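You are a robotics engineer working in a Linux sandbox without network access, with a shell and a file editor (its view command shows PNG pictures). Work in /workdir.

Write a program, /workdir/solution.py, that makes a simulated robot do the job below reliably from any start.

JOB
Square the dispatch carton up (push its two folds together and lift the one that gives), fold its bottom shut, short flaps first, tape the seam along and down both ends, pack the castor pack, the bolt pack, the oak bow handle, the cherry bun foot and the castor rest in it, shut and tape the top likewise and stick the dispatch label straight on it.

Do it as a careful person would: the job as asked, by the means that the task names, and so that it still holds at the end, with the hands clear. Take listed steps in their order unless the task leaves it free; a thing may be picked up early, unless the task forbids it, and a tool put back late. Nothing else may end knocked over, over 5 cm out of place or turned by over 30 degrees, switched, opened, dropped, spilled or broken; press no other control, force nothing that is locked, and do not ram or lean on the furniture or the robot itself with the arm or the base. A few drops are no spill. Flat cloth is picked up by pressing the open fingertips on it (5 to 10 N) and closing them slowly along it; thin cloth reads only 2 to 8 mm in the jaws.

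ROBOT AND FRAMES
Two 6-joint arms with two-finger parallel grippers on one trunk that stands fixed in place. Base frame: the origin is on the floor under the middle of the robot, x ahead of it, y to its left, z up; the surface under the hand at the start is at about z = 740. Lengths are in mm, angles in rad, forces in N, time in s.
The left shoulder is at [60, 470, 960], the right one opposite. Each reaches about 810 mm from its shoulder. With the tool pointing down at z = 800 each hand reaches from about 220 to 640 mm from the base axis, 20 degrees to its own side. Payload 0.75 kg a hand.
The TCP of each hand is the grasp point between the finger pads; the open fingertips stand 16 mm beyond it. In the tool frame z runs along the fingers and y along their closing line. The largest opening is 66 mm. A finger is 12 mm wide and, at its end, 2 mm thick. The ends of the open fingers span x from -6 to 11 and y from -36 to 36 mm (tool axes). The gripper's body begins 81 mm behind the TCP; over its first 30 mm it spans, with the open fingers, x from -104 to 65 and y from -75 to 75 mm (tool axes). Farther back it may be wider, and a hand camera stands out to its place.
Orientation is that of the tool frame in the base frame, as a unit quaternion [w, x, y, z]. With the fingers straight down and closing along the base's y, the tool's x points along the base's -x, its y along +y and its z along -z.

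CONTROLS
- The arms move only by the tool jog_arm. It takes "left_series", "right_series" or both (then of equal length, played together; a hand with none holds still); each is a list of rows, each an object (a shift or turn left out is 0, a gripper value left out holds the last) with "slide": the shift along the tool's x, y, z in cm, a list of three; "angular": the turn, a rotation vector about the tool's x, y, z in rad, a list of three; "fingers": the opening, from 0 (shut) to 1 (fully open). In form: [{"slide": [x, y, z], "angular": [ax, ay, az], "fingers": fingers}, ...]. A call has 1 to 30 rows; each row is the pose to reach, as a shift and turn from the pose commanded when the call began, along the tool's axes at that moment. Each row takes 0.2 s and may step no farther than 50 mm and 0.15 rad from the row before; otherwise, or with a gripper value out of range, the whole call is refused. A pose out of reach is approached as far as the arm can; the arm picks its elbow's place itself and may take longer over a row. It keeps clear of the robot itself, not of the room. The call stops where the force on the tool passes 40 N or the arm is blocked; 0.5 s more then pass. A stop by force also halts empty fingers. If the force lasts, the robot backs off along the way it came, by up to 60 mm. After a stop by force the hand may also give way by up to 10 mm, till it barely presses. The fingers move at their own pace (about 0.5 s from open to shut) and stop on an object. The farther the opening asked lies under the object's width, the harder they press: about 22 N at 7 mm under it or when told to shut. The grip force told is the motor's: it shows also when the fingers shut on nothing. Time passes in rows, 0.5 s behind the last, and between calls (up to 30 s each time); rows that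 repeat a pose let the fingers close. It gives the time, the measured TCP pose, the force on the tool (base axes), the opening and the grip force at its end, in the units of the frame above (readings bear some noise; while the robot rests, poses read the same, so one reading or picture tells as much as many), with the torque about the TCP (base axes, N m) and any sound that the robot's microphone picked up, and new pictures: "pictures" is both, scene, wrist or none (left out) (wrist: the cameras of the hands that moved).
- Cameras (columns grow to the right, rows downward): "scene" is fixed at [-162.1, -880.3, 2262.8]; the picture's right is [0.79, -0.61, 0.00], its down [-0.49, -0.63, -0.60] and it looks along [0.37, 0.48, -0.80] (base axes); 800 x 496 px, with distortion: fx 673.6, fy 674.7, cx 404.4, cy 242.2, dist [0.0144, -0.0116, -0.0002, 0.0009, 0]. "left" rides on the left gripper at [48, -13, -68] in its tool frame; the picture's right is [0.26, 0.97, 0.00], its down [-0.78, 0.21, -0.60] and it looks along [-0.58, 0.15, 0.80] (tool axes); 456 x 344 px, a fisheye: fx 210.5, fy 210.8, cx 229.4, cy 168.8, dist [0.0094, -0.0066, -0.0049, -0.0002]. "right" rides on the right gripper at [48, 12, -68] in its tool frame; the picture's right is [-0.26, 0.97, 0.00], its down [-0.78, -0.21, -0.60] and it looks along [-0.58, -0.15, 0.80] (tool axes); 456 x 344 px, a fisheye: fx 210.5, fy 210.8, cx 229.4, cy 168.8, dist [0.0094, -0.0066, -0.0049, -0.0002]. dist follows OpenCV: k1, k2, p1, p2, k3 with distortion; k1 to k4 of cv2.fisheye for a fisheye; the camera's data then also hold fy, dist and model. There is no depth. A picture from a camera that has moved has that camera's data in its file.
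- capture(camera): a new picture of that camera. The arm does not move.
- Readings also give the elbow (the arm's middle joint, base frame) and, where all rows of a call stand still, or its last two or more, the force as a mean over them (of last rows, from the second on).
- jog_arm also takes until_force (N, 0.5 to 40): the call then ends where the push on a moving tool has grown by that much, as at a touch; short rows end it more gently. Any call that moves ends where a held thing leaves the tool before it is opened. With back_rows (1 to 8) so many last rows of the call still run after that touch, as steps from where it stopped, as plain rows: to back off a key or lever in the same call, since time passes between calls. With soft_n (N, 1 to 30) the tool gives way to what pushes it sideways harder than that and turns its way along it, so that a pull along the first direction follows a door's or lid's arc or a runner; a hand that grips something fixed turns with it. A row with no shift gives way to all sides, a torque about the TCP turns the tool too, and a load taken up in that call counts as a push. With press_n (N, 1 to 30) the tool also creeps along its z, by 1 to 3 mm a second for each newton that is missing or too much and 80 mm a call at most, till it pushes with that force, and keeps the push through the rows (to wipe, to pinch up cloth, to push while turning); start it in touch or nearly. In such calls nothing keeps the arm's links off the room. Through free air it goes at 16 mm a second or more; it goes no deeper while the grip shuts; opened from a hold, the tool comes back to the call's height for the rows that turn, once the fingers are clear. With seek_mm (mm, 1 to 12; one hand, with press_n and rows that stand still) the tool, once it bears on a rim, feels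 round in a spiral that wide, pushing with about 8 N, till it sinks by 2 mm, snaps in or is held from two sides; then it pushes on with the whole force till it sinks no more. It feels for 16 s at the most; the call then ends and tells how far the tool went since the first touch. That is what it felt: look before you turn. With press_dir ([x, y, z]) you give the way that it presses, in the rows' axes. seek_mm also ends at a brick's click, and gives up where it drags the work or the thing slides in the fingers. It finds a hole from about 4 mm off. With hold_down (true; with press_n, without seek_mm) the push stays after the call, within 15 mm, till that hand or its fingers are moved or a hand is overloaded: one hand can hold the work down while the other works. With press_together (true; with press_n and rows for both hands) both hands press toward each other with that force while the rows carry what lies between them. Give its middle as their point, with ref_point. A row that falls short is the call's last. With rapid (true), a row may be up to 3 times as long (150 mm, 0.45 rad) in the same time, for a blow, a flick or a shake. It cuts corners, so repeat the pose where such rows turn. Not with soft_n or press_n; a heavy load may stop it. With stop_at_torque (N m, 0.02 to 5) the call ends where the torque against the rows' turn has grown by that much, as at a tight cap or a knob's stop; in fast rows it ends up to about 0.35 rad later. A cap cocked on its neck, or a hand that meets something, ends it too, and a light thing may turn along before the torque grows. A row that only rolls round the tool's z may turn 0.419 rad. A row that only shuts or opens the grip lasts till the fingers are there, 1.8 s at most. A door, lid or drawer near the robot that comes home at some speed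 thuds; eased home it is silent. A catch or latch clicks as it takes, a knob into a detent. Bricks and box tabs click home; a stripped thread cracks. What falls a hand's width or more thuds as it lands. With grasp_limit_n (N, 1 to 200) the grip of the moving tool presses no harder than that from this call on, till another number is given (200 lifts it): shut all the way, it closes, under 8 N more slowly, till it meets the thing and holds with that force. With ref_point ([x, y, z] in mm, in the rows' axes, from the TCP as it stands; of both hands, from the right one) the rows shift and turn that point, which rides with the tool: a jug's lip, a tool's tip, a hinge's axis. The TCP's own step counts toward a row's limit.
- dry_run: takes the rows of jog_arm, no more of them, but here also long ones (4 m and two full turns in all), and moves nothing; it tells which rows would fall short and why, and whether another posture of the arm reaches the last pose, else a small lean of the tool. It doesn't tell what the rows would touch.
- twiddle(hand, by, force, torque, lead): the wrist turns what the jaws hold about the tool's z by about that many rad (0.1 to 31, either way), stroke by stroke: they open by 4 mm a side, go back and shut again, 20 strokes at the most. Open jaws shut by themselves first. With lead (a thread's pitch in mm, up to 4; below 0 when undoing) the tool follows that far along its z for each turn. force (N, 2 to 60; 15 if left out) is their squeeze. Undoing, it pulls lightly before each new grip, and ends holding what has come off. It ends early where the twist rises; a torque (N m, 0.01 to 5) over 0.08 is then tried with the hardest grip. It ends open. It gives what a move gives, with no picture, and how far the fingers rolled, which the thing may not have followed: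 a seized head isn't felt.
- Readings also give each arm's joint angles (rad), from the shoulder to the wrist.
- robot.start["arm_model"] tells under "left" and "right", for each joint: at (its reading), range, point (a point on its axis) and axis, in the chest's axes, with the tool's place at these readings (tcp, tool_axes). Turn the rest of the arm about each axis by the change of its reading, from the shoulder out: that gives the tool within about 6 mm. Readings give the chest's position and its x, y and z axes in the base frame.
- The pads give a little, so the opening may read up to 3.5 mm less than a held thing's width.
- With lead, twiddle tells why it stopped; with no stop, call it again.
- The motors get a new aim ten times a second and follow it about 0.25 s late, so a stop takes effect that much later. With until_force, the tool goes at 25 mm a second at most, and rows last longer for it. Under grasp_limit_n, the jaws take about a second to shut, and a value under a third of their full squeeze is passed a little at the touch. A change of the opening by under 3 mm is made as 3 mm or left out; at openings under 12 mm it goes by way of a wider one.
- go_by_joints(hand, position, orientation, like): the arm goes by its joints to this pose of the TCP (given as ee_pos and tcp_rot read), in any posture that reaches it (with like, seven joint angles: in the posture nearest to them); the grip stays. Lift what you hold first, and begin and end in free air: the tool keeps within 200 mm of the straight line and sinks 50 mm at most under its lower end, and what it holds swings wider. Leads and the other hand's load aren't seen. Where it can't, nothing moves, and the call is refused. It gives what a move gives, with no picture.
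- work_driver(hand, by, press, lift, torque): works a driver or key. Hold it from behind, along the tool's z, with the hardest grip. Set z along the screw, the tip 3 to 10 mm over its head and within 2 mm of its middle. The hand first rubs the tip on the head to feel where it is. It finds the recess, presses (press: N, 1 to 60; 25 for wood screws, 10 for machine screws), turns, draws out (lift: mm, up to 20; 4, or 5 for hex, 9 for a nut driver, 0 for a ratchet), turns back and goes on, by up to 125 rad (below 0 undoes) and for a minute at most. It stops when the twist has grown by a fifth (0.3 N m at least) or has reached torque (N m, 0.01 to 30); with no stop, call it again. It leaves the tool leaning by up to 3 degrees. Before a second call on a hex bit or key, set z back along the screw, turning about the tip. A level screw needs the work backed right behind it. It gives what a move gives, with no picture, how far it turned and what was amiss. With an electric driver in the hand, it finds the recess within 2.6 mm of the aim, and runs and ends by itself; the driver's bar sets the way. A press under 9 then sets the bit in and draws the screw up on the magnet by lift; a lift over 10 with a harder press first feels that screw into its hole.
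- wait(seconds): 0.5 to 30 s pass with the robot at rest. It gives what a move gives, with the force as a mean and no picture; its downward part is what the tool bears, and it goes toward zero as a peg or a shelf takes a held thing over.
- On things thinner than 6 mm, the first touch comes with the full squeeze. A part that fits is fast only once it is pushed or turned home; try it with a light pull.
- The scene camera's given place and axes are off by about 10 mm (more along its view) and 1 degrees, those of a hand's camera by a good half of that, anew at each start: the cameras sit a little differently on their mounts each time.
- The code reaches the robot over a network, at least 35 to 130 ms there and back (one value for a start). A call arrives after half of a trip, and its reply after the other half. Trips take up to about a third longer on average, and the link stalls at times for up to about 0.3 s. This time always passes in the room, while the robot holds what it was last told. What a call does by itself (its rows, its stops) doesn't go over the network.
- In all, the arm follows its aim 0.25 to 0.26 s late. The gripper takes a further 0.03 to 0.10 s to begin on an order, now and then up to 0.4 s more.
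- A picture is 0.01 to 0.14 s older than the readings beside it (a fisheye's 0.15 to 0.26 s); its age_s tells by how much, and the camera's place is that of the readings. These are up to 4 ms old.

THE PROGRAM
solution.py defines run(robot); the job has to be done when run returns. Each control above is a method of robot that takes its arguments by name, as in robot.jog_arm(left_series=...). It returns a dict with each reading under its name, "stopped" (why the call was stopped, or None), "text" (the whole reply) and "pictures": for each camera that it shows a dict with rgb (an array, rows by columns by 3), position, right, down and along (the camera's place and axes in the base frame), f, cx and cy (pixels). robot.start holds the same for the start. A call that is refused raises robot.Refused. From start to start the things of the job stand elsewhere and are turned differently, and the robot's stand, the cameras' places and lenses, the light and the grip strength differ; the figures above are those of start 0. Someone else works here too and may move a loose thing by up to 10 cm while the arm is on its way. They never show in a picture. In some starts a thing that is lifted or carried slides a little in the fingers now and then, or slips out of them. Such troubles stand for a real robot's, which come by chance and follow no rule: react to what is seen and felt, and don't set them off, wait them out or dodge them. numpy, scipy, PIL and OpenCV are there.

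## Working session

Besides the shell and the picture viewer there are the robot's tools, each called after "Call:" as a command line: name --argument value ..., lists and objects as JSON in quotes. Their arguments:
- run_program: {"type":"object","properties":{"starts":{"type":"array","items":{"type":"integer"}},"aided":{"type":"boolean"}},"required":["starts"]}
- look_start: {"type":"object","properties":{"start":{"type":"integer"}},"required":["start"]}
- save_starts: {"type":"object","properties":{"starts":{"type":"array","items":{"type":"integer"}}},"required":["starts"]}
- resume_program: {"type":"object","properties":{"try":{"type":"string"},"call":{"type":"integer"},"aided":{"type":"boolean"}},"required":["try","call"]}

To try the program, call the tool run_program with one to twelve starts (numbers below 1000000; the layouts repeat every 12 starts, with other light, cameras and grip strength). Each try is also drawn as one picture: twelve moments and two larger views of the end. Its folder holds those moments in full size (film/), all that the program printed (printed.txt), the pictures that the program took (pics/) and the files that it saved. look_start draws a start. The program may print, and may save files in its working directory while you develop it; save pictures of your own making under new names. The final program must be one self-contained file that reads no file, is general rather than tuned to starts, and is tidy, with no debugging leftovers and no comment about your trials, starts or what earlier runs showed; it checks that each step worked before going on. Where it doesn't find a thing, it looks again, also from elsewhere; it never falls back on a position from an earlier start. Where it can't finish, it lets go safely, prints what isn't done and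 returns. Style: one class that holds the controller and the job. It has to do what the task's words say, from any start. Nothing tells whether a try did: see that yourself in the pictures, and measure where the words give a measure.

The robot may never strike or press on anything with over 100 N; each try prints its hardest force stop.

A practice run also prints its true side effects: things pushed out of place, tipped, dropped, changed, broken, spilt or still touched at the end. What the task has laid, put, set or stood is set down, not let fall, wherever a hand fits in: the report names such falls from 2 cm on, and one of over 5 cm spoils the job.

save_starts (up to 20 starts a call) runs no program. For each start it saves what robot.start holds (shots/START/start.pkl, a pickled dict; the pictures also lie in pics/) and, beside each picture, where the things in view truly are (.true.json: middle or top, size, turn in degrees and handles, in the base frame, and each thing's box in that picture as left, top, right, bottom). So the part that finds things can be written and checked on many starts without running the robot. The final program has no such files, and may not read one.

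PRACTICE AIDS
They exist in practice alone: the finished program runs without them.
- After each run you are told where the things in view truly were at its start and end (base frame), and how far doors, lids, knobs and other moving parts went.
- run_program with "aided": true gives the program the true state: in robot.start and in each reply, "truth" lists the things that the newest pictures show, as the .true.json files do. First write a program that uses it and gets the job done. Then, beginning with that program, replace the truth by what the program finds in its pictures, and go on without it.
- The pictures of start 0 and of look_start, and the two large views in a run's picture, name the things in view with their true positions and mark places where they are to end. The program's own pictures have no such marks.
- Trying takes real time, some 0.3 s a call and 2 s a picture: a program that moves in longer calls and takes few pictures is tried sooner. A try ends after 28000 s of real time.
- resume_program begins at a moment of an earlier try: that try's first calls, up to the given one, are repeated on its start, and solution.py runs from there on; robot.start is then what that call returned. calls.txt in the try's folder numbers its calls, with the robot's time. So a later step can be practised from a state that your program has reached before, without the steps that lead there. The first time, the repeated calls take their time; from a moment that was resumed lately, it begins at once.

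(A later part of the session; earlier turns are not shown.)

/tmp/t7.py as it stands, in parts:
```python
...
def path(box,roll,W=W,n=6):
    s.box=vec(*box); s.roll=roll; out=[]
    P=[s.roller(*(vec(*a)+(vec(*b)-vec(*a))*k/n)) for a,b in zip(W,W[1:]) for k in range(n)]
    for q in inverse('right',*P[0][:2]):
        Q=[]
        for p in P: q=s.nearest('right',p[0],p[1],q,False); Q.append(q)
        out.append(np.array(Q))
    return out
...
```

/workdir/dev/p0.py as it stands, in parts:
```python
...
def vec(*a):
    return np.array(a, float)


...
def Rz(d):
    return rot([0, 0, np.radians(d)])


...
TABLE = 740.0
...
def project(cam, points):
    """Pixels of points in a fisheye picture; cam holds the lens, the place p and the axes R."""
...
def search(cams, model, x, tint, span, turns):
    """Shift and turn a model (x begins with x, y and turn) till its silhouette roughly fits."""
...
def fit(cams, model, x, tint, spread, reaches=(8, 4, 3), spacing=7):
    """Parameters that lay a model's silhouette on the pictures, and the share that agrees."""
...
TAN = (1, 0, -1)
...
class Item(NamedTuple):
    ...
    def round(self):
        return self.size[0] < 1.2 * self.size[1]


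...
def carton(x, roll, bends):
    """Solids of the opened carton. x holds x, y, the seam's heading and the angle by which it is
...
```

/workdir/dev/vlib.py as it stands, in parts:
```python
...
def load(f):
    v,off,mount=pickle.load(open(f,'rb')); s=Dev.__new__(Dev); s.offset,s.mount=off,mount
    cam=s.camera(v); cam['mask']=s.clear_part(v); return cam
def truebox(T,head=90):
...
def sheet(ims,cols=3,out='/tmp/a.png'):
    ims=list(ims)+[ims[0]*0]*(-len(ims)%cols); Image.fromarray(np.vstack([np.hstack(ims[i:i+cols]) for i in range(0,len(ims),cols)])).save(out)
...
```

```bash
cd /workdir; cat dev/e0.py dev/e.py dev/zdev.py; cat dev/mock.py; cat dev/mall dev/sum dev/lg dev/rec.py dev/vlib.py
```

```text
    def init_job(self): pass
    def showgun(s,tag): G(s,tag,False)
    def showfit(s,cams,model,best):
        if s.mock: return
        s.P('   fit',s.n,best[0],'q%.2f'%best[1],'err',best[0][:3]-s.truebox() if 'carton' in s.T() and any(k+' wall' in s.T() for k in('left','right','back')) else None,*[fit([c],model,best[0],TAN,vec(30,30,10,.1))[0][:3]-best[0][:3] for c in cams if len(cams)>1])
def see(s,tag):
    s.call('capture',camera='scene'); s.show(tag)
def G(s,tag,pic=True):
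    h='right'
    if pic: s.call('capture',camera='scene')
    g=s.truth.get('red tape gun',dict(centre=(0,0,0),handles=[(1,1,1)])); p,R=s.pose(h); c=R.T@(vec(*g['centre'])-p); k=R.T@(vec(*g['handles'][0])-p)
    tb=s.tb
    d=c-k; u=unit(d*vec(1,0,1)); tw=np.degrees(np.arctan2(-d[1],norm(d[[0,2]])))-10.8
    ut=u*cosd(tw)-Y*sind(tw); vt=-Y*cosd(tw)-u*sind(tw); rt=k+236*ut-33*vt
    s.snap(); B=Rz(-s.box[2]); m=B@(p+R@s.gun[0]-vec(*s.box[:2],TABLE+s.rim)) if hasattr(s,'gun') else ''
    s.P(s.n,tag,'g%.0f tw%.1f'%(np.degrees(np.arctan2(u[0],u[2])),tw),'true',(Rz(-tb[2])@(vec(*g['handles'][0])+R@(rt-k)-vec(*tb[:2],TABLE+s.rim))).round(),'model',np.round(m) if len(m) else '','F',B@s.force(h))
    if s.mock: u=vec(sind(67),0,cosd(67)); rt=180*u+33*Y
    return rt, np.column_stack([u,-Y,np.cross(u,-Y)])
def IT(s):
    try: b=s.truebox()
    except Exception: return 'no box'
    S=Rz(b[2]); return ' | '.join(f"{n.split()[-1][0]+n[0]} {(S.T@(vec(*t['centre'])-vec(*b[:2],TABLE))).round().astype(int).tolist()} y{wrap(t['yaw']-b[2],180):.0f} t{t['tilt']}" for n,t in s.T().items() if n in [i.name for i in ITEMS] and norm(vec(*t['centre'][:2])-s.box[:2])<150)
def LB(s,tag,pic=True):
    if pic: s.call('capture',camera='scene')
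    t=s.T().get('label'); b=s.tb; B=Rz(-s.box[2]); o=vec(*s.box[:2],TABLE+s.rim)
    s.P(s.n,tag,*[f'{h[0]} {(B@(s.tip(h)-o)).round()} F{(B@s.force(h)).round()}' for h in HANDS],'label',t and ((Rz(-b[2])@(vec(*t['centre'])-vec(*b[:2],TABLE+s.rim))).round(),round(wrap(t['yaw']+90-b[2],180)),t['tilt']))
def exp(s):
    s.run()

import pickle, os, sys, traceback, time
np.set_printoptions(precision=1, suppress=True, linewidth=200)
GUNS={k:(t['centre'][0]-38,t['centre'][1]-18,t['yaw']) for k,t in pickle.load(open('/workdir/dev/guns.pkl','rb')).items()}
class Dev(CartonJob):
    mock=property(lambda s:type(s.robot).__name__=='Mock')
    def T(s): return {k:t for k,t in s.truth.items() if t['t']==s.now['t']}
    def ang(s):
        T=s.T(); return next((T[k]['now'] if k!='back wall' else 180-T[k]['now'] for k in('left wall','right wall','back wall') if k in T),-1)
    def __init__(s,robot):
        s.n=0; s.f=open('log.txt','w'); s.rec=[]; s.quiet=False; s.vn=0; s.robot=robot; s.now=dict(robot.start); s.truth={}
        if s.now['t']>0:
            sn=[pickle.load(open(f,'rb')) for f in open('/workdir/dev/resume.txt').read().split()[-6:][::-1]]
            d=lambda x:abs(x[0]['t']-s.now['t'])+sum(norm(vec(*x[0][h+'_ee_pos'])-s.now[h+'_ee_pos']) for h in HANDS)
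            sn=min(sn,key=d); s.contact={h:np.zeros(3) for h in HANDS}; s.rack=0.; s.spots={}; s.heard=[]; s.__dict__.update({k:v for k,v in sn[1].items() if k not in('rim','bulk')}); s.P('resumed',s.n,round(d(sn),1))
        else: super().__init__(robot)
        s.upd(robot.start)
    def upd(s,r):
        for t in r.get('truth') or []:
            k=t['name'].replace('dispatch ','').replace('carton ',''); o=s.truth.get(k)
            if o and 'now' not in t and k!='inside' and s.now['t']-o['t']<9 and norm(vec(*t['centre'])-o['centre'])>12 and min(norm(s.pose(h)[0]-c) for h in HANDS for c in (t['centre'],o['centre']))>(260 if k=='carton' else 110) and not(k in[i.name for i in ITEMS] and norm(vec(*t['centre'][:2])-s.box[:2])<150): s.P('  MOVED',s.n,k,o['centre'],t['centre'])
            s.truth[k]=dict(t,t=s.now['t'])
    def joints(s,h): return s.plan[h] if s.mock and h in s.plan else super().joints(h)
    def fit_box(s,*a,**k):
        if s.mock: s.former=None; return True
        return super().fit_box(*a,**k)
    def label_skew(s):
        try: return super().label_skew()
        except Trouble:
            if s.mock: return 0
            raise
    def let_go(s):
        s.P('Traceback',*[f'{f.name}:{f.lineno}' for f in traceback.extract_tb(sys.exc_info()[2])],repr(sys.exc_info()[1])); super().let_go()
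    def pick(s,item):
        s.item=item.grip; super().pick(item)
    def fit_item(s,cams,item,x,*a):
        if not s.mock:
            r=super().fit_item(cams,item,x,*a); t=s.T().get(item.name)
            if t and r[1]>.55 and len(cams)==1: s.P('   item',s.n,item.name[:8],r[0],'q%.2f'%r[1],'err',r[0][:2]-t['centre'][:2],'%.1f'%wrap(r[0][2]-t['yaw'],180))
            return r
        t=s.truth[item.name]; return s.__dict__.get('pulled',{}).get(item.name,vec(*t['centre'][:2],t['yaw'])),1
    def locate(s,cams,model,x,*a):
        if not s.mock: return super().locate(cams,model,x,*a)
        if model is gun_solids: return vec(*GUNS.get(s.layout,(450,-360,0))),1
        if model is flat_solids: return x,1
        t=s.truth['label']; return vec(*t['centre'][:2],t['yaw']+90),1
    layout=property(lambda s:s.robot.layout)
    def calibrate(s):
        if not s.mock:
            f=super().calibrate(); s.P('cal',f,*[np.degrees(x) for x in s.offset.values()]); return f
        b=s.truth['front bottom flap']; a=wrap(heading(b['axis'])-90,180); return vec(*(vec(*b['centre'])+Rz(a)@X*94)[:2],a)
    @property
    def tb(s):
        try: s._tb=s.truebox()
        except Exception: pass
        return s.__dict__.get('_tb',s.box)
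    def pull_closer(s,item,spot,far):
        r=super().pull_closer(item,spot,far); s.__dict__.setdefault('pulled',{})[item.name]=r; return r
    def width(s,h): return max(super().width(h),22 if h=='right' else s.__dict__.get('item',0)) if s.mock else super().width(h)
    def truebox(s):
        if s.mock: return s.box
        T=s.T(); c=vec(*T['carton']['centre'][:2]); a=Rz(T['carton']['yaw'])@X; hd=s.box[2]+wrap(heading(a)-s.box[2],180); n=(Rz(hd)@Y)[:2]
        w=[vec(*T[k]['centre'][:2]) for k in('left wall','right wall','back wall') if k in T]
        n=n*np.sign((w[0]-c)@n); m=c+87*n
        if 'back wall' in T: m=(c+T['back wall']['centre'][:2])/2
        return vec(*(m+s.gauge),hd)
    gauge=vec(0,0)
    def snap(s):
        if s.mock: return
        d={k:v for k,v in s.__dict__.items() if k not in('robot','f','rec','now') and not callable(v)}
        os.makedirs('snaps',exist_ok=True); pickle.dump(({k:v for k,v in s.now.items() if k!='pictures'},d),open('snaps/%d.pkl'%s.n,'wb'))
    def P(s,*a): print(*a,file=s.f,flush=True)
    def call(s,name,**a):
        r=super().call(name,**a); s.n+=1; s.upd(r); s.rec.append({k:v for k,v in r.items() if k!='pictures'})
        extra=[l for l in r['text'].split('\n') if l and not l.startswith(('left_','right_','t:','chest')) and 'joints allow' not in l and 'stops so far' not in l]
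        if extra and name!='capture': s.P('  >>',s.n,' | '.join(extra)[:150])
        return r
    def as_view(s,h,pic):
        v=super().as_view(h,pic); v['truth']={k:t for k,t in s.truth.items() if t['t']==s.now['t']}; v['n']=s.n
        os.makedirs('views',exist_ok=True); pickle.dump((v,s.offset,s.mount),open('views/%03d_%s.pkl'%(s.n,h[0]),'wb'))
        return v
    def tr(s):
        T={k:t for k,t in s.truth.items() if t['t']==s.now['t']}; o=''
        if 'carton' in T: c=T['carton']; o+=f"C{c['centre']} y{c['yaw']} t{c['tilt']} "
        o+='a=%.1f '%s.ang()
        for k,t in sorted(T.items()):
            if 'now' in t and 'wall' not in k and abs(t['now'])>2: o+=''.join(w[0]+(w[1] if w in('back','bottom') else '') for w in k.split()[:2])+f"={t['now']:.0f} "
        return o.replace('.0','')
    def show(s,tag='',hs=()):
        o=f'[{s.n}] {tag} t={s.now["t"]:.1f} '+s.tr()
        for h in hs:
            h={'l':'left','r':'right'}[h[0]]
            p,R=s.pose(h); c,C=s.goal[h][:2]
            o+=f'\n    {h[0]} p={p} e={p-c} re={np.degrees(rotvec(R@C.T))} F={s.force(h)} g={s.width(h)}'
        s.P(o); s.snap()
    def play(s,*a,**k):
        super().play(*a,**k); ok=True
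        if s.mock: s.P('  mock',s.n,*[f'{h[0]}:{np.degrees(s.plan[h]).round().astype(int).tolist()} m{np.degrees(joint_margin(s.plan[h])):.0f}' for h in a[0]])
        if ok: s.rec[-1]['cmd']=dict(s.sent)
        s.snap()
        return ok
def logged(name):
    f=getattr(Dev,name)
    def g(s,*a,**k):
        r=f(s,*a,**k); s.show(name); return r
    setattr(Dev,name,g)
for name in 'square_up tumble shift fold_short_flaps fold_long_flaps seal pack label'.split(): logged(name)
def run(robot):
    s=Dev(robot); t=time.time()
    try: exp(s)
    except Exception: s.P('Traceback',*[f'{f.name}:{f.lineno}' for f in traceback.extract_tb(sys.exc_info()[2])],repr(sys.exc_info()[1]))
    s.P('real %.0f s, sim %.0f s'%(time.time()-t,s.now['t'])); pickle.dump(s.rec,open('rec.pkl','wb'))
"""mock.py START | mock.py RUNDIR CALL : kinematics only"""
import sys,os,pickle,json,glob,numpy as np
sys.path.insert(0,'/workdir'); import solution as S
from scipy.spatial.transform import Rotation as Rot
class Refused(Exception): pass
class Mock:
    mock=True; Refused=Refused
    def __init__(s,a):
        k=a[0] if len(a)==1 else str(int(a[0].rstrip('/').split('start')[-1].split('_')[0])%12)
        s.layout=int(k); s.start=pickle.load(open(f'/workdir/shots/{k}/start.pkl','rb')); s.pics=s.start['pictures']
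        s.start['truth']=list({t['name']:t for f in glob.glob(f'/workdir/shots/{k}/pics/*.true.json') for t in json.load(open(f))['things']}.values())
        s.cmd={}; s.seat={}
        for h in S.HANDS:
            p,R=s.pose(h); c=s.pics[h]; s.seat[h]=(R.T@(c['position']-p),R.T@np.array([c['right'],c['down'],c['along']]).T)
        if len(a)>1: f=f'{a[0]}/snaps/{a[1]}.pkl'; open('/workdir/dev/resume.txt','a').write(f+'\n'); sn=pickle.load(open(f,'rb')); s.start={**sn[0],'pictures':{}}
        s.now=dict(s.start); s.cmd={h:s.pose(h) for h in S.HANDS}
        if len(a)>1: s.cmd=dict(sn[1]['sent'])
    def pose(s,h):
        w,x,y,z=s.start[h+'_tcp_rot']; return np.array(s.start[h+'_ee_pos']),Rot.from_quat([x,y,z,w]).as_matrix()
    def put(s,h,p,R,q=None):
        q=S.CartonJob.nearest(h,p,R,np.delete(np.array(s.now[h+'_joint angles']),2) if q is None else q,False)
        x,y,z,w=Rot.from_matrix(R).as_quat(); s.now.update({h+'_ee_pos':list(p),h+'_tcp_rot':[w,x,y,z],h+'_joint angles':list(np.insert(q,2,0))})
    def out(s,dt,**k): s.now['t']+=dt; return {**s.now,'stopped':None,'text':'','pictures':{},'heard':'rip, snap',**k}
    def jog_arm(s,**a):
        for h in S.HANDS:
            rows=a.get(h+'_series')
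            if not rows: continue
            assert len(rows)<=30; n=len(rows); p0,R0=last=s.cmd[h]
            for r in rows:
                p,R=p0+R0@np.array(r['slide'])*10,R0@S.rot(r['angular'])
                assert S.norm(p-last[0])<=50 and S.norm(S.rotvec(R@last[1].T))<=.15; last=p,R; s.put(h,p,R); s.now[h+'_grip_width']=r['fingers']*66
            s.cmd[h]=last
        return s.out(.2*n+.6)
    def go_by_joints(s,hand,position,orientation,like):
        w,x,y,z=orientation; s.cmd[hand]=np.array(position),Rot.from_quat([x,y,z,w]).as_matrix(); s.put(hand,*s.cmd[hand],np.delete(np.array(like),2)); return s.out(2)
    def wait(s,seconds): return s.out(seconds)
    def capture(s,camera):
        c=dict(s.pics[camera])
        if camera in s.cmd:
            p,R=s.cmd[camera]; c['position']=p+R@s.seat[camera][0]; c['right'],c['down'],c['along']=(R@s.seat[camera][1]).T
        return {'stopped':None,'text':'','pictures':{camera:c}}
a=[os.path.abspath(sys.argv[1]),sys.argv[2]] if len(sys.argv)>2 else sys.argv[1:]
m=Mock(a); os.makedirs('/tmp/mock',exist_ok=True); os.chdir('/tmp/mock'); S.run(m)
t=open('log.txt').read(); print(*[l for l in t.split('\n') if 'Traceback' in l or '!!' in l][:3],t.split('\n')[-2])
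#!/bin/bash
cd /workdir; for k in ${@:-0 1 2 3 4 5 6 7 8 9 10 11}; do echo -n "$k "; python3 dev/mock.py $k | tail -1; done
#!/bin/bash
# short summary of runs
for d in "$@"; do echo "== $d: $(grep -h 'Stopped\|is packed' $d/printed.txt | tail -1)"; /workdir/dev/lg $d | grep -E '!!|stopped|Traceback|MOVED|real |   label|castor rest p|thud|q0\.[0-6]' | cut -c1-230; done
#!/bin/bash
d=${1:-$(/workdir/dev/L)}; sed 's/a=89\.. //; s/[a-z]*bo=90 //g; s/\[ */[/g; s/  */ /g; s/\. / /g; s/\.\]/]/g' $d/log.txt | cut -c1-260
"""rec.py RUN from to : readings per call"""
import sys,pickle,numpy as np
np.set_printoptions(precision=0,suppress=True)
r=pickle.load(open(sys.argv[1]+'/rec.pkl','rb')); a,b=int(sys.argv[2]),int(sys.argv[3])
for i,x in list(enumerate(r))[a:b]:
    o=f"{i} t={x.get('t')} "
    for h in('left','right'):
        if h+'_ee_pos' in x:
            o+=f"{h[0]} {np.array(x[h+'_ee_pos'])} F{np.array(x[h+'_force'])} "
            if 'cmd' in x: o+=f"e{np.array(x[h+'_ee_pos'])-x['cmd'][h][0]} "
    for t in x.get('truth') or []:
        if t['name']=='dispatch carton': o+=f"C{t['centre']} {t['yaw']} {t['tilt']} "
        if t['name'].endswith('left wall'): o+=f"a={t['now']} {t['centre']}"
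    print(o)
import sys,glob,pickle,time; sys.path.insert(0,'/workdir')
from solution import *
from PIL import Image
def load(f):
    v,off,mount=pickle.load(open(f,'rb')); s=Dev.__new__(Dev); s.offset,s.mount=off,mount
    cam=s.camera(v); cam['mask']=s.clear_part(v); return cam
def truebox(T,head=90):
    if 'carton' not in T: return None
    c=vec(*T['carton']['centre'][:2]); hd=head+wrap(T['carton']['yaw']-head,180); n=(Rz(hd)@Y)[:2]
    if T['carton']['tilt']<20 or T['carton']['tilt']>160: m=c
    elif 'back wall' in T: m=(c+T['back wall']['centre'][:2])/2
    else:
        w=[vec(*T[k]['centre'][:2]) for k in('left wall','right wall') if k in T]
        if not w: return None
        m=c+86.75*n*np.sign((w[0]-c)@n)
    return vec(*m,hd)
def draw(cam,solids,col=(0,255,255),im=None,k=1,spacing=5):
    im=cv2.resize(cam['rgb'],None,fx=k,fy=k,interpolation=cv2.INTER_CUBIC) if im is None else im
    W,T,N=outline(cam,solids,spacing)
    for u in project(cam,W@np.vstack(solids)): 
        a,b=np.round((u+.5)*k-.5).astype(int)
        if 0<=b<im.shape[0] and 0<=a<im.shape[1]: im[b:b+k,a:a+k]=col
    return im
def sheet(ims,cols=3,out='/tmp/a.png'):
    ims=list(ims)+[ims[0]*0]*(-len(ims)%cols); Image.fromarray(np.vstack([np.hstack(ims[i:i+cols]) for i in range(0,len(ims),cols)])).save(out)
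def locate_item(cams,item):
    spots=grid(np.arange(220,800,8),np.arange(40,560,8),[TABLE+item.size[2]])
    model=lambda x:lying(item.shape,x)
    score=np.max([sample(tinted(c['rgb'],item.tint,2)*c['mask'],project(c,spots)) for c in cams],0)
    found=[]
    for _ in range(8):
        k=score.argmax()
        if score[k]<40: break
        x=np.r_[spots[k,:2],0]; score[np.linalg.norm(spots-spots[k],axis=1)<45]=0
        x=search(cams,model,x,item.tint,item.size[0]/2,[0] if item.round else range(0,180,12))
        found.append(fit(cams,model,x,item.tint,vec(20,20,.1 if item.round else 20),(5,3),4)[::-1])
    return sorted(found,key=lambda f:-f[0])
```

```bash
cd /workdir; dev/sum runs/073_start*; python3 - <<'E'
import pickle,numpy as np
r=pickle.load(open('runs/073_start16/rec.pkl','rb'))
for i in range(140,149):
    x=r[i]
    print(i,x.get('t'),[l for l in x['text'].split('\n') if l and not l.startswith(('left_','right_','t:','chest'))], np.degrees(x.get('left_joint angles',[0])).round(), x.get('left_ee_pos'), x.get('cmd',{}).get('left',[None])[0])
E
```

```text
== runs/073_start12: Stopped because the flaps could not be held down. Not done: tape the bottom, stand it upright, pack it, fold its top shut, tape the top, label it.
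 !! lay_tape the tape was not laid all the way and cut [True, True, True, False]
 !! lay_tape the flaps could not be held down
 !! lay_tape the flaps could not be held down
 !! lay_tape the flaps could not be held down
Traceback run:1710 g:1849 seal:1665 insist:702 lay_tape:1653 tape:1349 Trouble('the flaps could not be held down')
real 470 s, sim 303 s
== runs/073_start14: Stopped because the flaps could not be held down. Not done: tape the bottom, stand it upright, pack it, fold its top shut, tape the top, label it.
 !! lay_tape the tape was not laid all the way and cut [True, True, True, False]
 !! lay_tape the flaps could not be held down
 !! lay_tape the flaps could not be held down
 !! lay_tape the flaps could not be held down
Traceback run:1710 g:1849 seal:1665 insist:702 lay_tape:1653 tape:1349 Trouble('the flaps could not be held down')
real 477 s, sim 306 s
== runs/073_start16: Stopped because the right hand cannot reach [ 637. -132.  950.]. Not done: stand it upright, pack it, fold its top shut, tape the top, label it.
 fit 60 [435.2 -7.4 93.2 2.9] q0.36 err [37.2 -1.9 1.2] [-11.6 -7 -7 ] [-0.6 0.7 0.4]
 fit 99 [420.1 -83.1 131.9 0.3] q0.48 err [-9.4 -7.1 -2.1] [-3 -2.5 1.7] [1.5 2.1 1.5]
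 >> 133 stopped in row 6 (right hand): the arm was blocked; the commanded pose is now the measured one
 !! return_gun a move was stopped: stopped in row 6 (right hand): the arm was blocked; the commanded pose is now the measured one
 fit 152 [401.1 -109.5 43.6 -0.2] q0.30 err [-12.4 -46 -90.4] [-0.4 0.7 -0.2] [-72.8 -28.4 7.9]
 fit 155 [405.9 -71.4 131.5 -0.2] q0.67 err [-7.6 -7.9 -2.5] [-4.6 0 2.7] [4.1 -2 2.9]
 !! g the left arm cannot turn far enough at [306 51 900]
 >> 157 stopped in row 4 (right hand): the force on the tool passed its limit at 47 N (the readings are from after the stop); the commanded pose is now the me
 fit 161 [511.8 -17.8 142.7 -2.4] q0.63 err [-5.7 -8.3 -0.3] [-0.6 0.6 0.3] [1.8 -3.6 -6.7]
 !! g the right hand cannot reach [643 -128 950]
 fit 165 [506 -22.1 142.9 -2.4] q0.67 err [-11.5 -12.6 -0.1] [0.8 -0.1 -0.2] [0.2 -1.4 -0.2]
 !! g the right hand cannot reach [637 -132 950]
Traceback run:1710 turn_over:1673 bring_to:1153 insist:702 g:1849 shift:1143 carry:1097 swing:664 Trouble('the right hand cannot reach [637 -132 950]')
real 489 s, sim 316 s
== runs/073_start20: Stopped because the carton did not stay square. Not done: square the carton up, fold its bottom shut, tape the bottom, stand it upright, pack it, fold its top shut, tape the top, label it.
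 >> 34 stopped in row 12 (right hand): the arm was blocked; the commanded pose is now the measured one
 !! a move was stopped: stopped in row 12 (right hand): the arm was blocked; the commanded pose is now the measured one
 >> 47 stopped in row 11 (right hand): the arm was blocked; the commanded pose is now the measured one
 !! a move was stopped: stopped in row 11 (right hand): the arm was blocked; the commanded pose is now the measured one
 >> 60 stopped in row 11 (right hand): the arm was blocked; the commanded pose is now the measured one
 !! a move was stopped: stopped in row 11 (right hand): the arm was blocked; the commanded pose is now the measured one
 >> 73 stopped in row 12 (right hand): the arm was blocked; the commanded pose is now the measured one
 !! a move was stopped: stopped in row 12 (right hand): the arm was blocked; the commanded pose is now the measured one
 >> 86 stopped in row 11 (right hand): the arm was blocked; the commanded pose is now the measured one
 !! a move was stopped: stopped in row 11 (right hand): the arm was blocked; the commanded pose is now the measured one
Traceback run:1710 g:1849 square_up:1065 Trouble('the carton did not stay square')
real 197 s, sim 149 s
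140 275.5 ["right joints allow a turn about the tool's z of: [3.491, -2.618]", 'stops so far: 1'] [ 51.  21.   0.  65.  -2.  75. -43.] [398.3, 65.5, 1046.9] [ 375.42888979   51.46974847 1062.45009531]
141 276.9 ["right joints allow a turn about the tool's z of: [3.491, -2.618]", 'stops so far: 1'] [ 51.  21.   0.  65.  -2.  75. -43.] [398.2, 65.6, 1047.0] [ 375.42888979   51.46974847 1062.45009531]
142 279.3 ["right joints allow a turn about the tool's z of: [5.236, -0.873]", 'stops so far: 1'] [ 51.  21.   0.  65.  -2.  75. -43.] [398.0, 65.6, 1047.2] [ 375.42888979   51.46974847 1062.45009531]
143 282.5 ["left hand out of reach, approached as far as the arm can: row 13 (row 13: the arm can't take that pose from this posture; short by 13.0 mm and 0.07 rad)", "left joints allow a turn about the tool's z of: [4.363, -3.84]", "right joints allow a turn about the tool's z of: [5.061, -0.873]", 'stops so far: 1'] [ 51.  13.   0. 103. -31.   2.   1.] [420.5, 26.6, 1013.6] [282.91678522  35.38381543 953.5416905 ]
144 283.3 ["left hand out of reach, approached as far as the arm can: row 1 (row 1: the arm can't take that pose from this posture; short by 19.0 mm and 0.017 rad)", "left joints allow a turn about the tool's z of: [5.061, -4.014]", "right joints allow a turn about the tool's z of: [5.236, -0.873]", 'stops so far: 1'] [ 51.  13.   0. 103. -31.   1.   1.] [420.4, 25.9, 1014.4] [300.94375752  22.04352317 911.2718487 ]
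145 284.9 ["left joints allow a turn about the tool's z of: [2.793, -4.538]", "right joints allow a turn about the tool's z of: [5.236, -0.873]", 'stops so far: 1'] [ 50.  16.   0.  99. -12.   2. -18.] [437.8, 17.7, 1016.3] [321.59847427   8.38170716 914.39994909]
146 287.1 ["left joints allow a turn about the tool's z of: [1.396, -4.538]", "right joints allow a turn about the tool's z of: [5.934, 0.0]", 'stops so far: 1'] [ 30.   8.   0.  92.  52.  48. -90.] [446.9, 116.4, 1076.8] [365.20365515 114.96264622 913.97761134]
147 287.9 ["left joints allow a turn about the tool's z of: [1.396, -4.538]", "right joints allow a turn about the tool's z of: [6.109, 0.0]", 'stops so far: 1'] [ 29.   9.   0.  92.  49.  47. -90.] [457.5, 125.1, 1071.2] [372.70782671 115.56966085 897.24800249]
148 289.4 ["left joints allow a turn about the tool's z of: [1.571, -4.363]", "right joints allow a turn about the tool's z of: [5.76, -0.349]", 'stops so far: 1'] [ 28.   4.   0.  90.  42.  52. -79.] [450.3, 147.2, 1107.4] [378.31988344 158.59765596 937.39053855]
```

```bash
cd /workdir; dev/lg runs/073_start12 | sed -n '/in hand/,$p' | head -70; ls runs/073_start12/views | tail -12
```

```text
 in hand [0 -5.3 56.9 1.1] 0.8623853211009175
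110 measured g57 tw-2.2 true [-405 37 45] model [-403 29 37] F [-0.3 -0 -6.6]
 fit 112 [421.6 -83 135 2.6] q0.92 err [-8 -0.4 1 ]
 astride 5
 in hand [-1.6 -7.5 56.8 0.6] 0.6666666666666666
117 measured g56 tw-1.2 true [-193 4 13] model [-200 -1 6] F [3.9 3.6 -4.9]
118 (-160, -56, -35) g56 tw-1.3 true [-154 4 -53] model [-161 -1 -58] F [-2.8 -3.7 -4.5]
119 (-135, -52, -35, (8, 1)) g56 tw4.6 true [-134 2 -57] model [-129 -3 -49] F [-9.5 -3.5 -4.7]
 >> 120 heard: rip, rip
120 (-135, -6, -25, (7, 3)) g56 tw6.9 true [-134 -1 -10] model [-122 -6 2] F [-5.7 -0.6 -6.5]
 >> 121 heard: rip, rip
121 (-65, 13, 20, (2, -14)) g58 tw-0.5 true [-57 11 12] model [-62 1 15] F [-1.6 0.5 9.1]
 >> 124 heard: rip, rip, rip
124 (100, 13, 35, (2, -11)) g58 tw2.1 true [104 13 12] model [107 0 13] F [-2.4 2.3 4.9]
125 (136, -8, 62, (-1, -3)) g59 tw0.2 true [139 20 -15] model [139 2 -11] F [0.5 -0.1 -3.1]
126 (135, -50, 62, (-9, -2)) g62 tw-5.9 true [136 24 -66] model [122 -1 -49] F [6.5 0.7 -3.4]
 >> 127 heard: snap
127 (136, -55, 36, (-6, -1)) g62 tw-7.2 true [149 22 -63] model [126 -3 -51] F [6.9 -3.1 -1.8]
128 (185, 30, 35) g61 tw-6.7 true [207 23 23] model [184 -1 35] F [-2.6 2.2 -4.7]
 !! lay_tape the tape was not laid all the way and cut [True, True, True, False]
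 fit 132 [422.6 -82.9 135 2.6] q0.90 err [-4.9 -0.4 1 ]
 fit 134 [422.8 -84.1 135.2 2.6] q0.95 err [-4.7 -1.6 1.2]
 >> 135 left hand out of reach, approached as far as the arm can: row 5 (row 5: the arm would meet the other arm; short by 6.0 mm and 0.035 rad)
 >> 136 left hand out of reach, approached as far as the arm can: row 1 (row 1: the arm would meet the other arm; short by 34.0 mm and 0.0 rad)
 >> 137 left hand out of reach, approached as far as the arm can: row 1 (row 1: the arm would meet the other arm; short by 27.0 mm and 0.0 rad)
 astride 87
 !! lay_tape the flaps could not be held down
 >> 138 left hand out of reach, approached as far as the arm can: row 6 (row 6: the arm is stretched; short by 4.0 mm and 0.0 rad)
 fit 140 [419.8 -83.8 135.2 2.6] q0.96 err [-7.7 -1.3 1.2]
 fit 142 [421.1 -83.9 135 2.6] q0.96 err None
 >> 145 left hand out of reach, approached as far as the arm can: row 1 (row 1: the arm would meet the other arm; short by 4.0 mm and 0.0 rad)
 astride 111
 !! lay_tape the flaps could not be held down
 >> 146 left hand out of reach, approached as far as the arm can: row 7 (row 7: the arm is stretched; short by 15.0 mm and 0.0 rad)
 fit 148 [415 -88 134.6 2.6] q0.97 err None
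 fit 150 [420.7 -84.7 134.9 2.6] q0.98 err None
 >> 153 left hand out of reach, approached as far as the arm can: row 9 (row 9: the arm would meet the other arm; short by 11.0 mm and 0.017 rad)
 astride 117
 !! lay_tape the flaps could not be held down
 >> 154 left hand out of reach, approached as far as the arm can: row 7 (row 7: the arm is stretched; short by 8.0 mm and 0.0 rad)
Traceback run:1710 g:1849 seal:1665 insist:702 lay_tape:1653 tape:1349 Trouble('the flaps could not be held down')
 >> 162 left hand out of reach, approached as far as the arm can: row 1 (row 1: the arm is stretched; short by 43.0 mm and 0.035 rad)
real 470 s, sim 303 s
101_r.pkl
103_r.pkl
105_r.pkl
110_r.pkl
112_l.pkl
117_r.pkl
132_l.pkl
134_l.pkl
140_l.pkl
142_l.pkl
148_l.pkl
150_l.pkl
```

```bash
cd /workdir; python3 - <<'E'
import pickle,numpy as np,glob,re
for d in sorted(glob.glob('runs/0[5-7]*')):
    try: r=pickle.load(open(d+'/rec.pkl','rb'))
    except Exception: continue
    for i,x in enumerate(r):
        for l in x['text'].split('\n'):
            if 'out of reach' in l and not ('073_start12' in d or '073_start14' in d): print(d[5:],i,l[:5],l[55:],np.degrees(x[l.split()[0]+'_joint angles']).round())
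E
python3 - <<'E'
import sys; sys.path.insert(0,'/workdir/dev')
from vlib import *
ims=[]
for r in ('073_start12','073_start14'):
    for f in sorted(glob.glob(f'/workdir/runs/{r}/views/1[345]*_l.pkl'))[:3]:
        ims.append(load(f)['rgb'])
sheet(ims)
E
```

```text
073_start16 143 left  n: row 13 (row 13: the arm can't take that pose from this posture; short by 13.0 mm and 0.07 rad) [ 51.  13.   0. 103. -31.   2.   1.]
073_start16 144 left  n: row 1 (row 1: the arm can't take that pose from this posture; short by 19.0 mm and 0.017 rad) [ 51.  13.   0. 103. -31.   1.   1.]
073_start16 149 left  n: row 5 (row 5: the arm is stretched; short by 4.0 mm and 0.035 rad) [ 46.  36.   0.  15.  17. 109. -48.]
```

View /tmp/a.png

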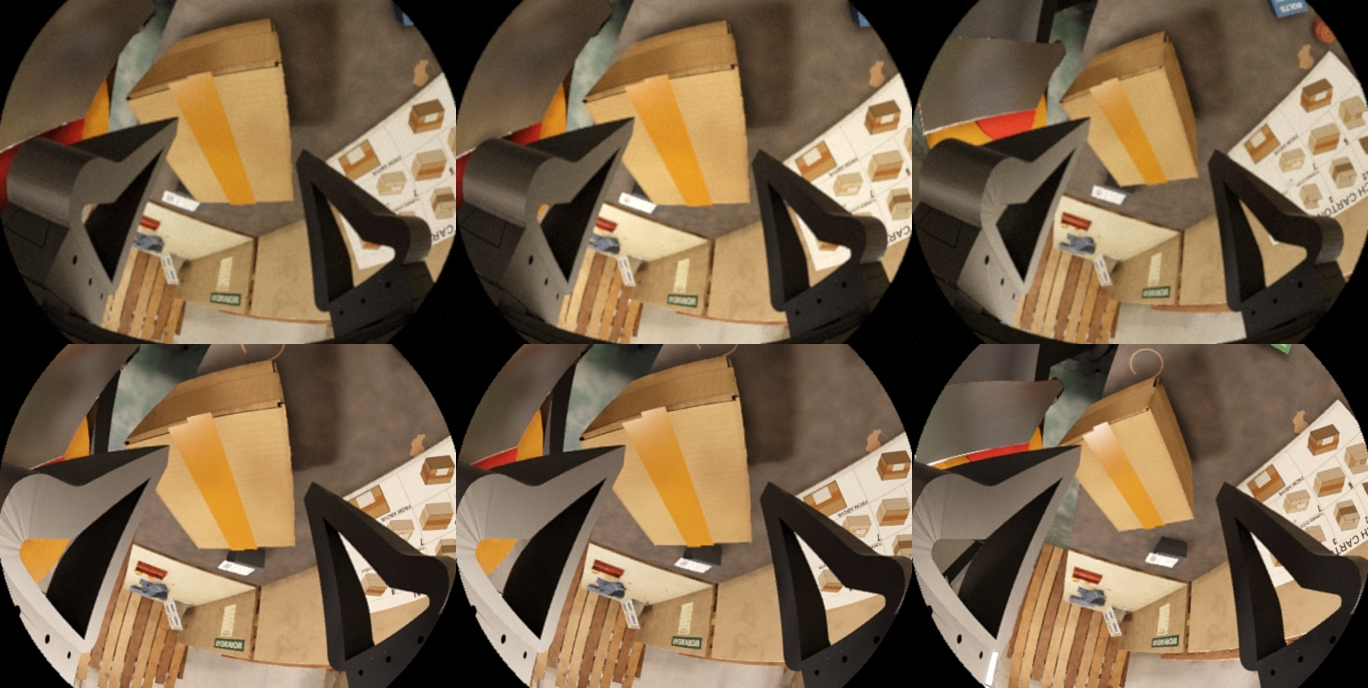

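```bash
cd /workdir; ls runs/073_start12 runs/073_start12/film; python3 - <<'E'
import sys; sys.path.insert(0,'/workdir/dev')
from vlib import *
ims=[]
for r in ('073_start12','073_start14'):
    for f in sorted(glob.glob(f'/workdir/runs/{r}/views/1[345]*_l.pkl'))[1:4]:
        c=load(f); b=truebox(c['truth'],135)
        if b is None: b=vec(427,-83,134)
        # rectify the +along wall
        S=Rz(b[2]); a,z=np.meshgrid(np.arange(-120,120,.6),np.arange(30,-140,-.6))
        P=vec(b[0]-5,b[1]-1,TABLE+187)+np.stack([a*0+123.5,a,z],-1)@S.T
        uv=project(c,P).astype(np.float32); ims.append(cv2.remap(c['rgb'],uv[...,0],uv[...,1],cv2.INTER_CUBIC))
sheet(ims)
E
```

```text
runs/073_start12:
calls.txt
film
film.png
log.txt
pics
printed.txt
rec.pkl
snaps
solution.py
views

runs/073_start12/film:
00_0s.png
01_19s.png
02_41s.png
03_52s.png
04_71s.png
05_99s.png
06_126s.png
07_165s.png
08_193s.png
09_220s.png
10_260s.png
11_303s.png
```

View /tmp/a.png

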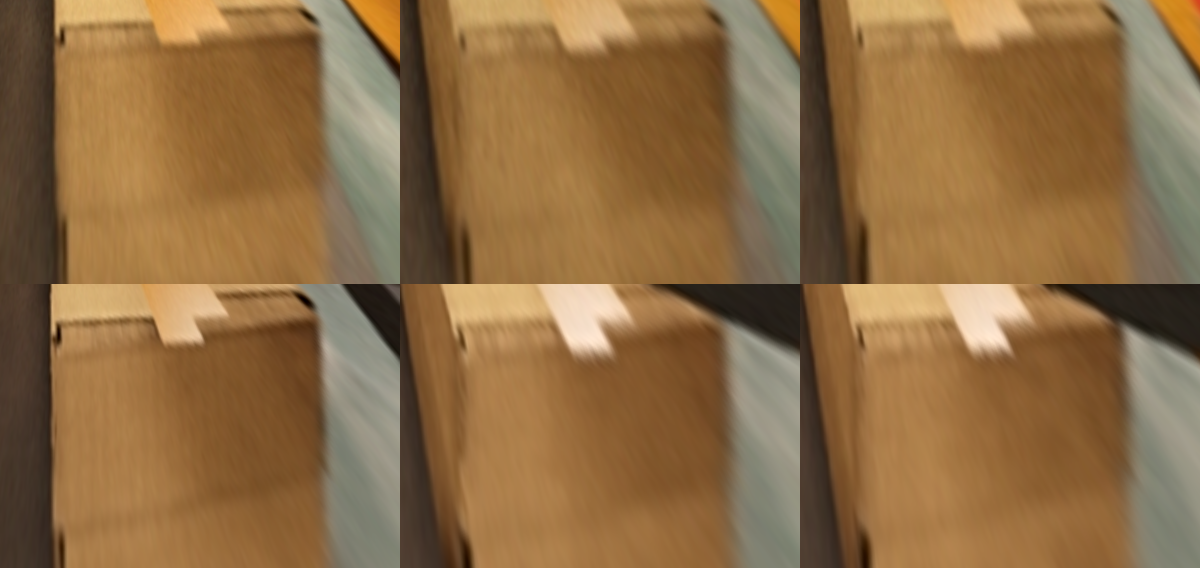

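View /workdir/runs/073_start12/film/11_303s.png

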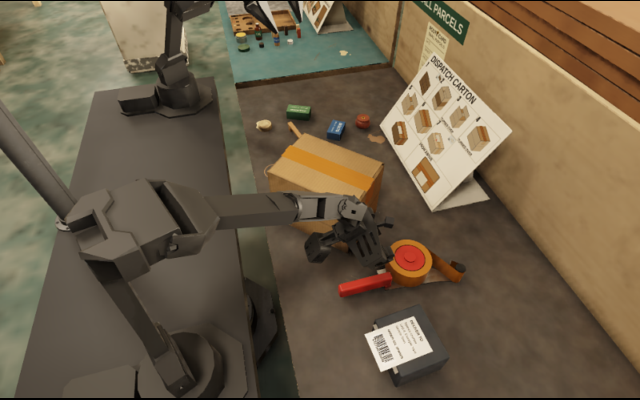

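```bash
cd /workdir; for d in runs/07[0-3]_*; do echo "== $d"; dev/lg $d | grep -E -B1 '^[0-9]+ \((100, 13|136, -8|135, -50|136, -55|144|152|160)' | grep -v '^--' | cut -c1-110 | sed 's/(.*)) //' ; done 2>&1 | head -120
```

```text
== runs/070_start1
== runs/070_start3
== runs/070_start5
== runs/070_start7
== runs/071_start1
== runs/071_start3
 >> 117 heard: rip, rip, rip
117 g57 tw2.3 true [101 6 12] model [106 0 14] F [-2.8 3.4 4.6]
 >> 119 heard: rip
119 g60 tw12.0 true [74 2 14] model [93 -12 -15] F [0.4 -0.6 8.4]
120 g61 tw15.0 true [62 1 12] model [98 -17 -11] F [3.3 -2.2 11.5]
== runs/071_start5
== runs/071_start7
== runs/072_start13
 >> 125 heard: rip, rip, rip
125 g58 tw1.9 true [105 6 12] model [107 0 12] F [-1.7 2.7 4.5]
126 g58 tw-0.1 true [140 9 -11] model [139 1 -12] F [0.9 -0.5 -3.5]
 >> 127 heard: rip
127 g58 tw-4.5 true [135 5 -60] model [126 -1 -50] F [7 0.9 -1.9]
 >> 128 heard: snap
128 g58 tw-5.7 true [143 4 -61] model [125 -4 -52] F [7.9 -1.6 -1.8]
== runs/072_start15
 >> 120 heard: rip, rip, rip
120 g57 tw2.5 true [101 7 12] model [106 -0 12] F [-2 1.1 4.9]
121 g57 tw0.3 true [137 9 -13] model [138 1 -11] F [1 1 -2.4]
 >> 122 heard: rip
122 g56 tw-6.8 true [136 4 -67] model [122 -1 -49] F [5.4 0 -2.1]
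123 g56 tw-6.5 true [144 1 -61] model [125 -3 -50] F [7.4 -2.8 -1.1]
== runs/072_start17
 >> 120 heard: rip, rip, rip
120 g54 tw2.8 true [105 7 12] model [109 1 12] F [-1.7 1.7 5 ]
121 g54 tw-0.3 true [141 10 -17] model [138 2 -12] F [-0.6 0.8 -4.2]
 >> 122 heard: rip
122 g54 tw-5.2 true [138 8 -64] model [125 -1 -49] F [6.6 -0.1 -3.4]
 >> 123 heard: snap
123 g51 tw-5.9 true [145 -5 -62] model [125 -4 -50] F [7.5 -3.5 -0.9]
== runs/072_start19
 >> 125 heard: rip, rip, rip
125 g58 tw5.5 true [90 6 13] model [109 3 6] F [-1.7 2.1 2.5]
126 g59 tw0.1 true [136 7 -12] model [142 1 -13] F [1.1 -1 -2.7]
 >> 127 heard: rip
127 g62 tw-8.8 true [136 16 -68] model [122 -1 -49] F [5.9 0.3 -1.8]
128 g63 tw-8.9 true [146 15 -62] model [126 -4 -50] F [8.2 -3 -1.1]
== runs/073_start12
 >> 124 heard: rip, rip, rip
124 g58 tw2.1 true [104 13 12] model [107 0 13] F [-2.4 2.3 4.9]
125 g59 tw0.2 true [139 20 -15] model [139 2 -11] F [0.5 -0.1 -3.1]
126 g62 tw-5.9 true [136 24 -66] model [122 -1 -49] F [6.5 0.7 -3.4]
 >> 127 heard: snap
127 g62 tw-7.2 true [149 22 -63] model [126 -3 -51] F [6.9 -3.1 -1.8]
== runs/073_start14
 >> 124 heard: rip, rip, rip
124 g56 tw4.9 true [99 15 12] model [108 3 9] F [-2.7 1.6 3 ]
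125 g59 tw-1.3 true [144 23 -16] model [139 1 -11] F [0.4 -0.3 -2.5]
126 g62 tw-8.4 true [137 30 -69] model [116 -3 -47] F [4.5 -0.5 -2.7]
 >> 127 heard: snap
127 g63 tw-9.2 true [154 28 -63] model [121 -5 -50] F [6.4 -3 -1.5]
== runs/073_start16
 >> 124 heard: rip, rip, rip
124 g57 tw2.7 true [104 6 12] model [110 1 9] F [-1 1.4 2.8]
125 g57 tw0.1 true [139 10 -13] model [138 2 -12] F [-0.8 -0.8 -3.2]
 >> 126 heard: rip
126 g58 tw-7.5 true [136 7 -67] model [118 -3 -49] F [5.5 0.1 -2.5]
127 g58 tw-7.6 true [148 5 -61] model [124 -4 -51] F [6.2 -3.7 -1.3]
== runs/073_start20
```

```bash
cd /workdir; python3 - <<'E'
import sys; sys.path.insert(0,'/workdir/dev')
from vlib import *
ims=[]
for r,pat in (('073_start12','134'),('073_start14','134'),('073_start16','13'),('072_start19','13'),('072_start17','1[23]'),('072_start13','13')):
    f=[f for f in sorted(glob.glob(f'/workdir/runs/{r}/views/{pat}*_l.pkl'))][0]
    c=load(f); b=truebox(c['truth'],135)
    bends=np.array([[90,90],[0,0.]])
    m=lambda x:carton(x,180,bends)
    x=search([c],m,vec(425,-80,135,0),TAN,30,range(-8,9,2)); x,q=fit([c],m,x,TAN,vec(30,30,10,.1)); print(f,x,q)
    S=Rz(x[2]); a,z=np.meshgrid(np.arange(-150,150,.7),np.arange(100,-100,-.7))
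    P=vec(x[0],x[1],TABLE+190)+np.stack([a,z,a*0],-1)@S.T
    uv=project(c,P).astype(np.float32); im=cv2.remap(c['rgb'],uv[...,0],uv[...,1],cv2.INTER_CUBIC); im[143,::6]=(0,0,255); ims.append(im)
sheet(ims)
E
```

```text
/workdir/runs/073_start12/views/134_l.pkl [423.  -84.3 135.2   2. ] 0.9236111111111112
/workdir/runs/073_start14/views/134_l.pkl [420.1 -78.8 135.1   3. ] 0.9484536082474226
/workdir/runs/073_start16/views/131_l.pkl [418.7 -85.3 133.5  -0. ] 0.951048951048951
/workdir/runs/072_start19/views/138_l.pkl [421.4 -94.8 135.3  -0.9] 0.906832298136646
/workdir/runs/072_start17/views/133_l.pkl [420.2 -79.9 134.9   2.9] 0.9367088607594937
/workdir/runs/072_start13/views/138_l.pkl [420.4 -90.2 133.6   1.7] 0.952054794520548
```

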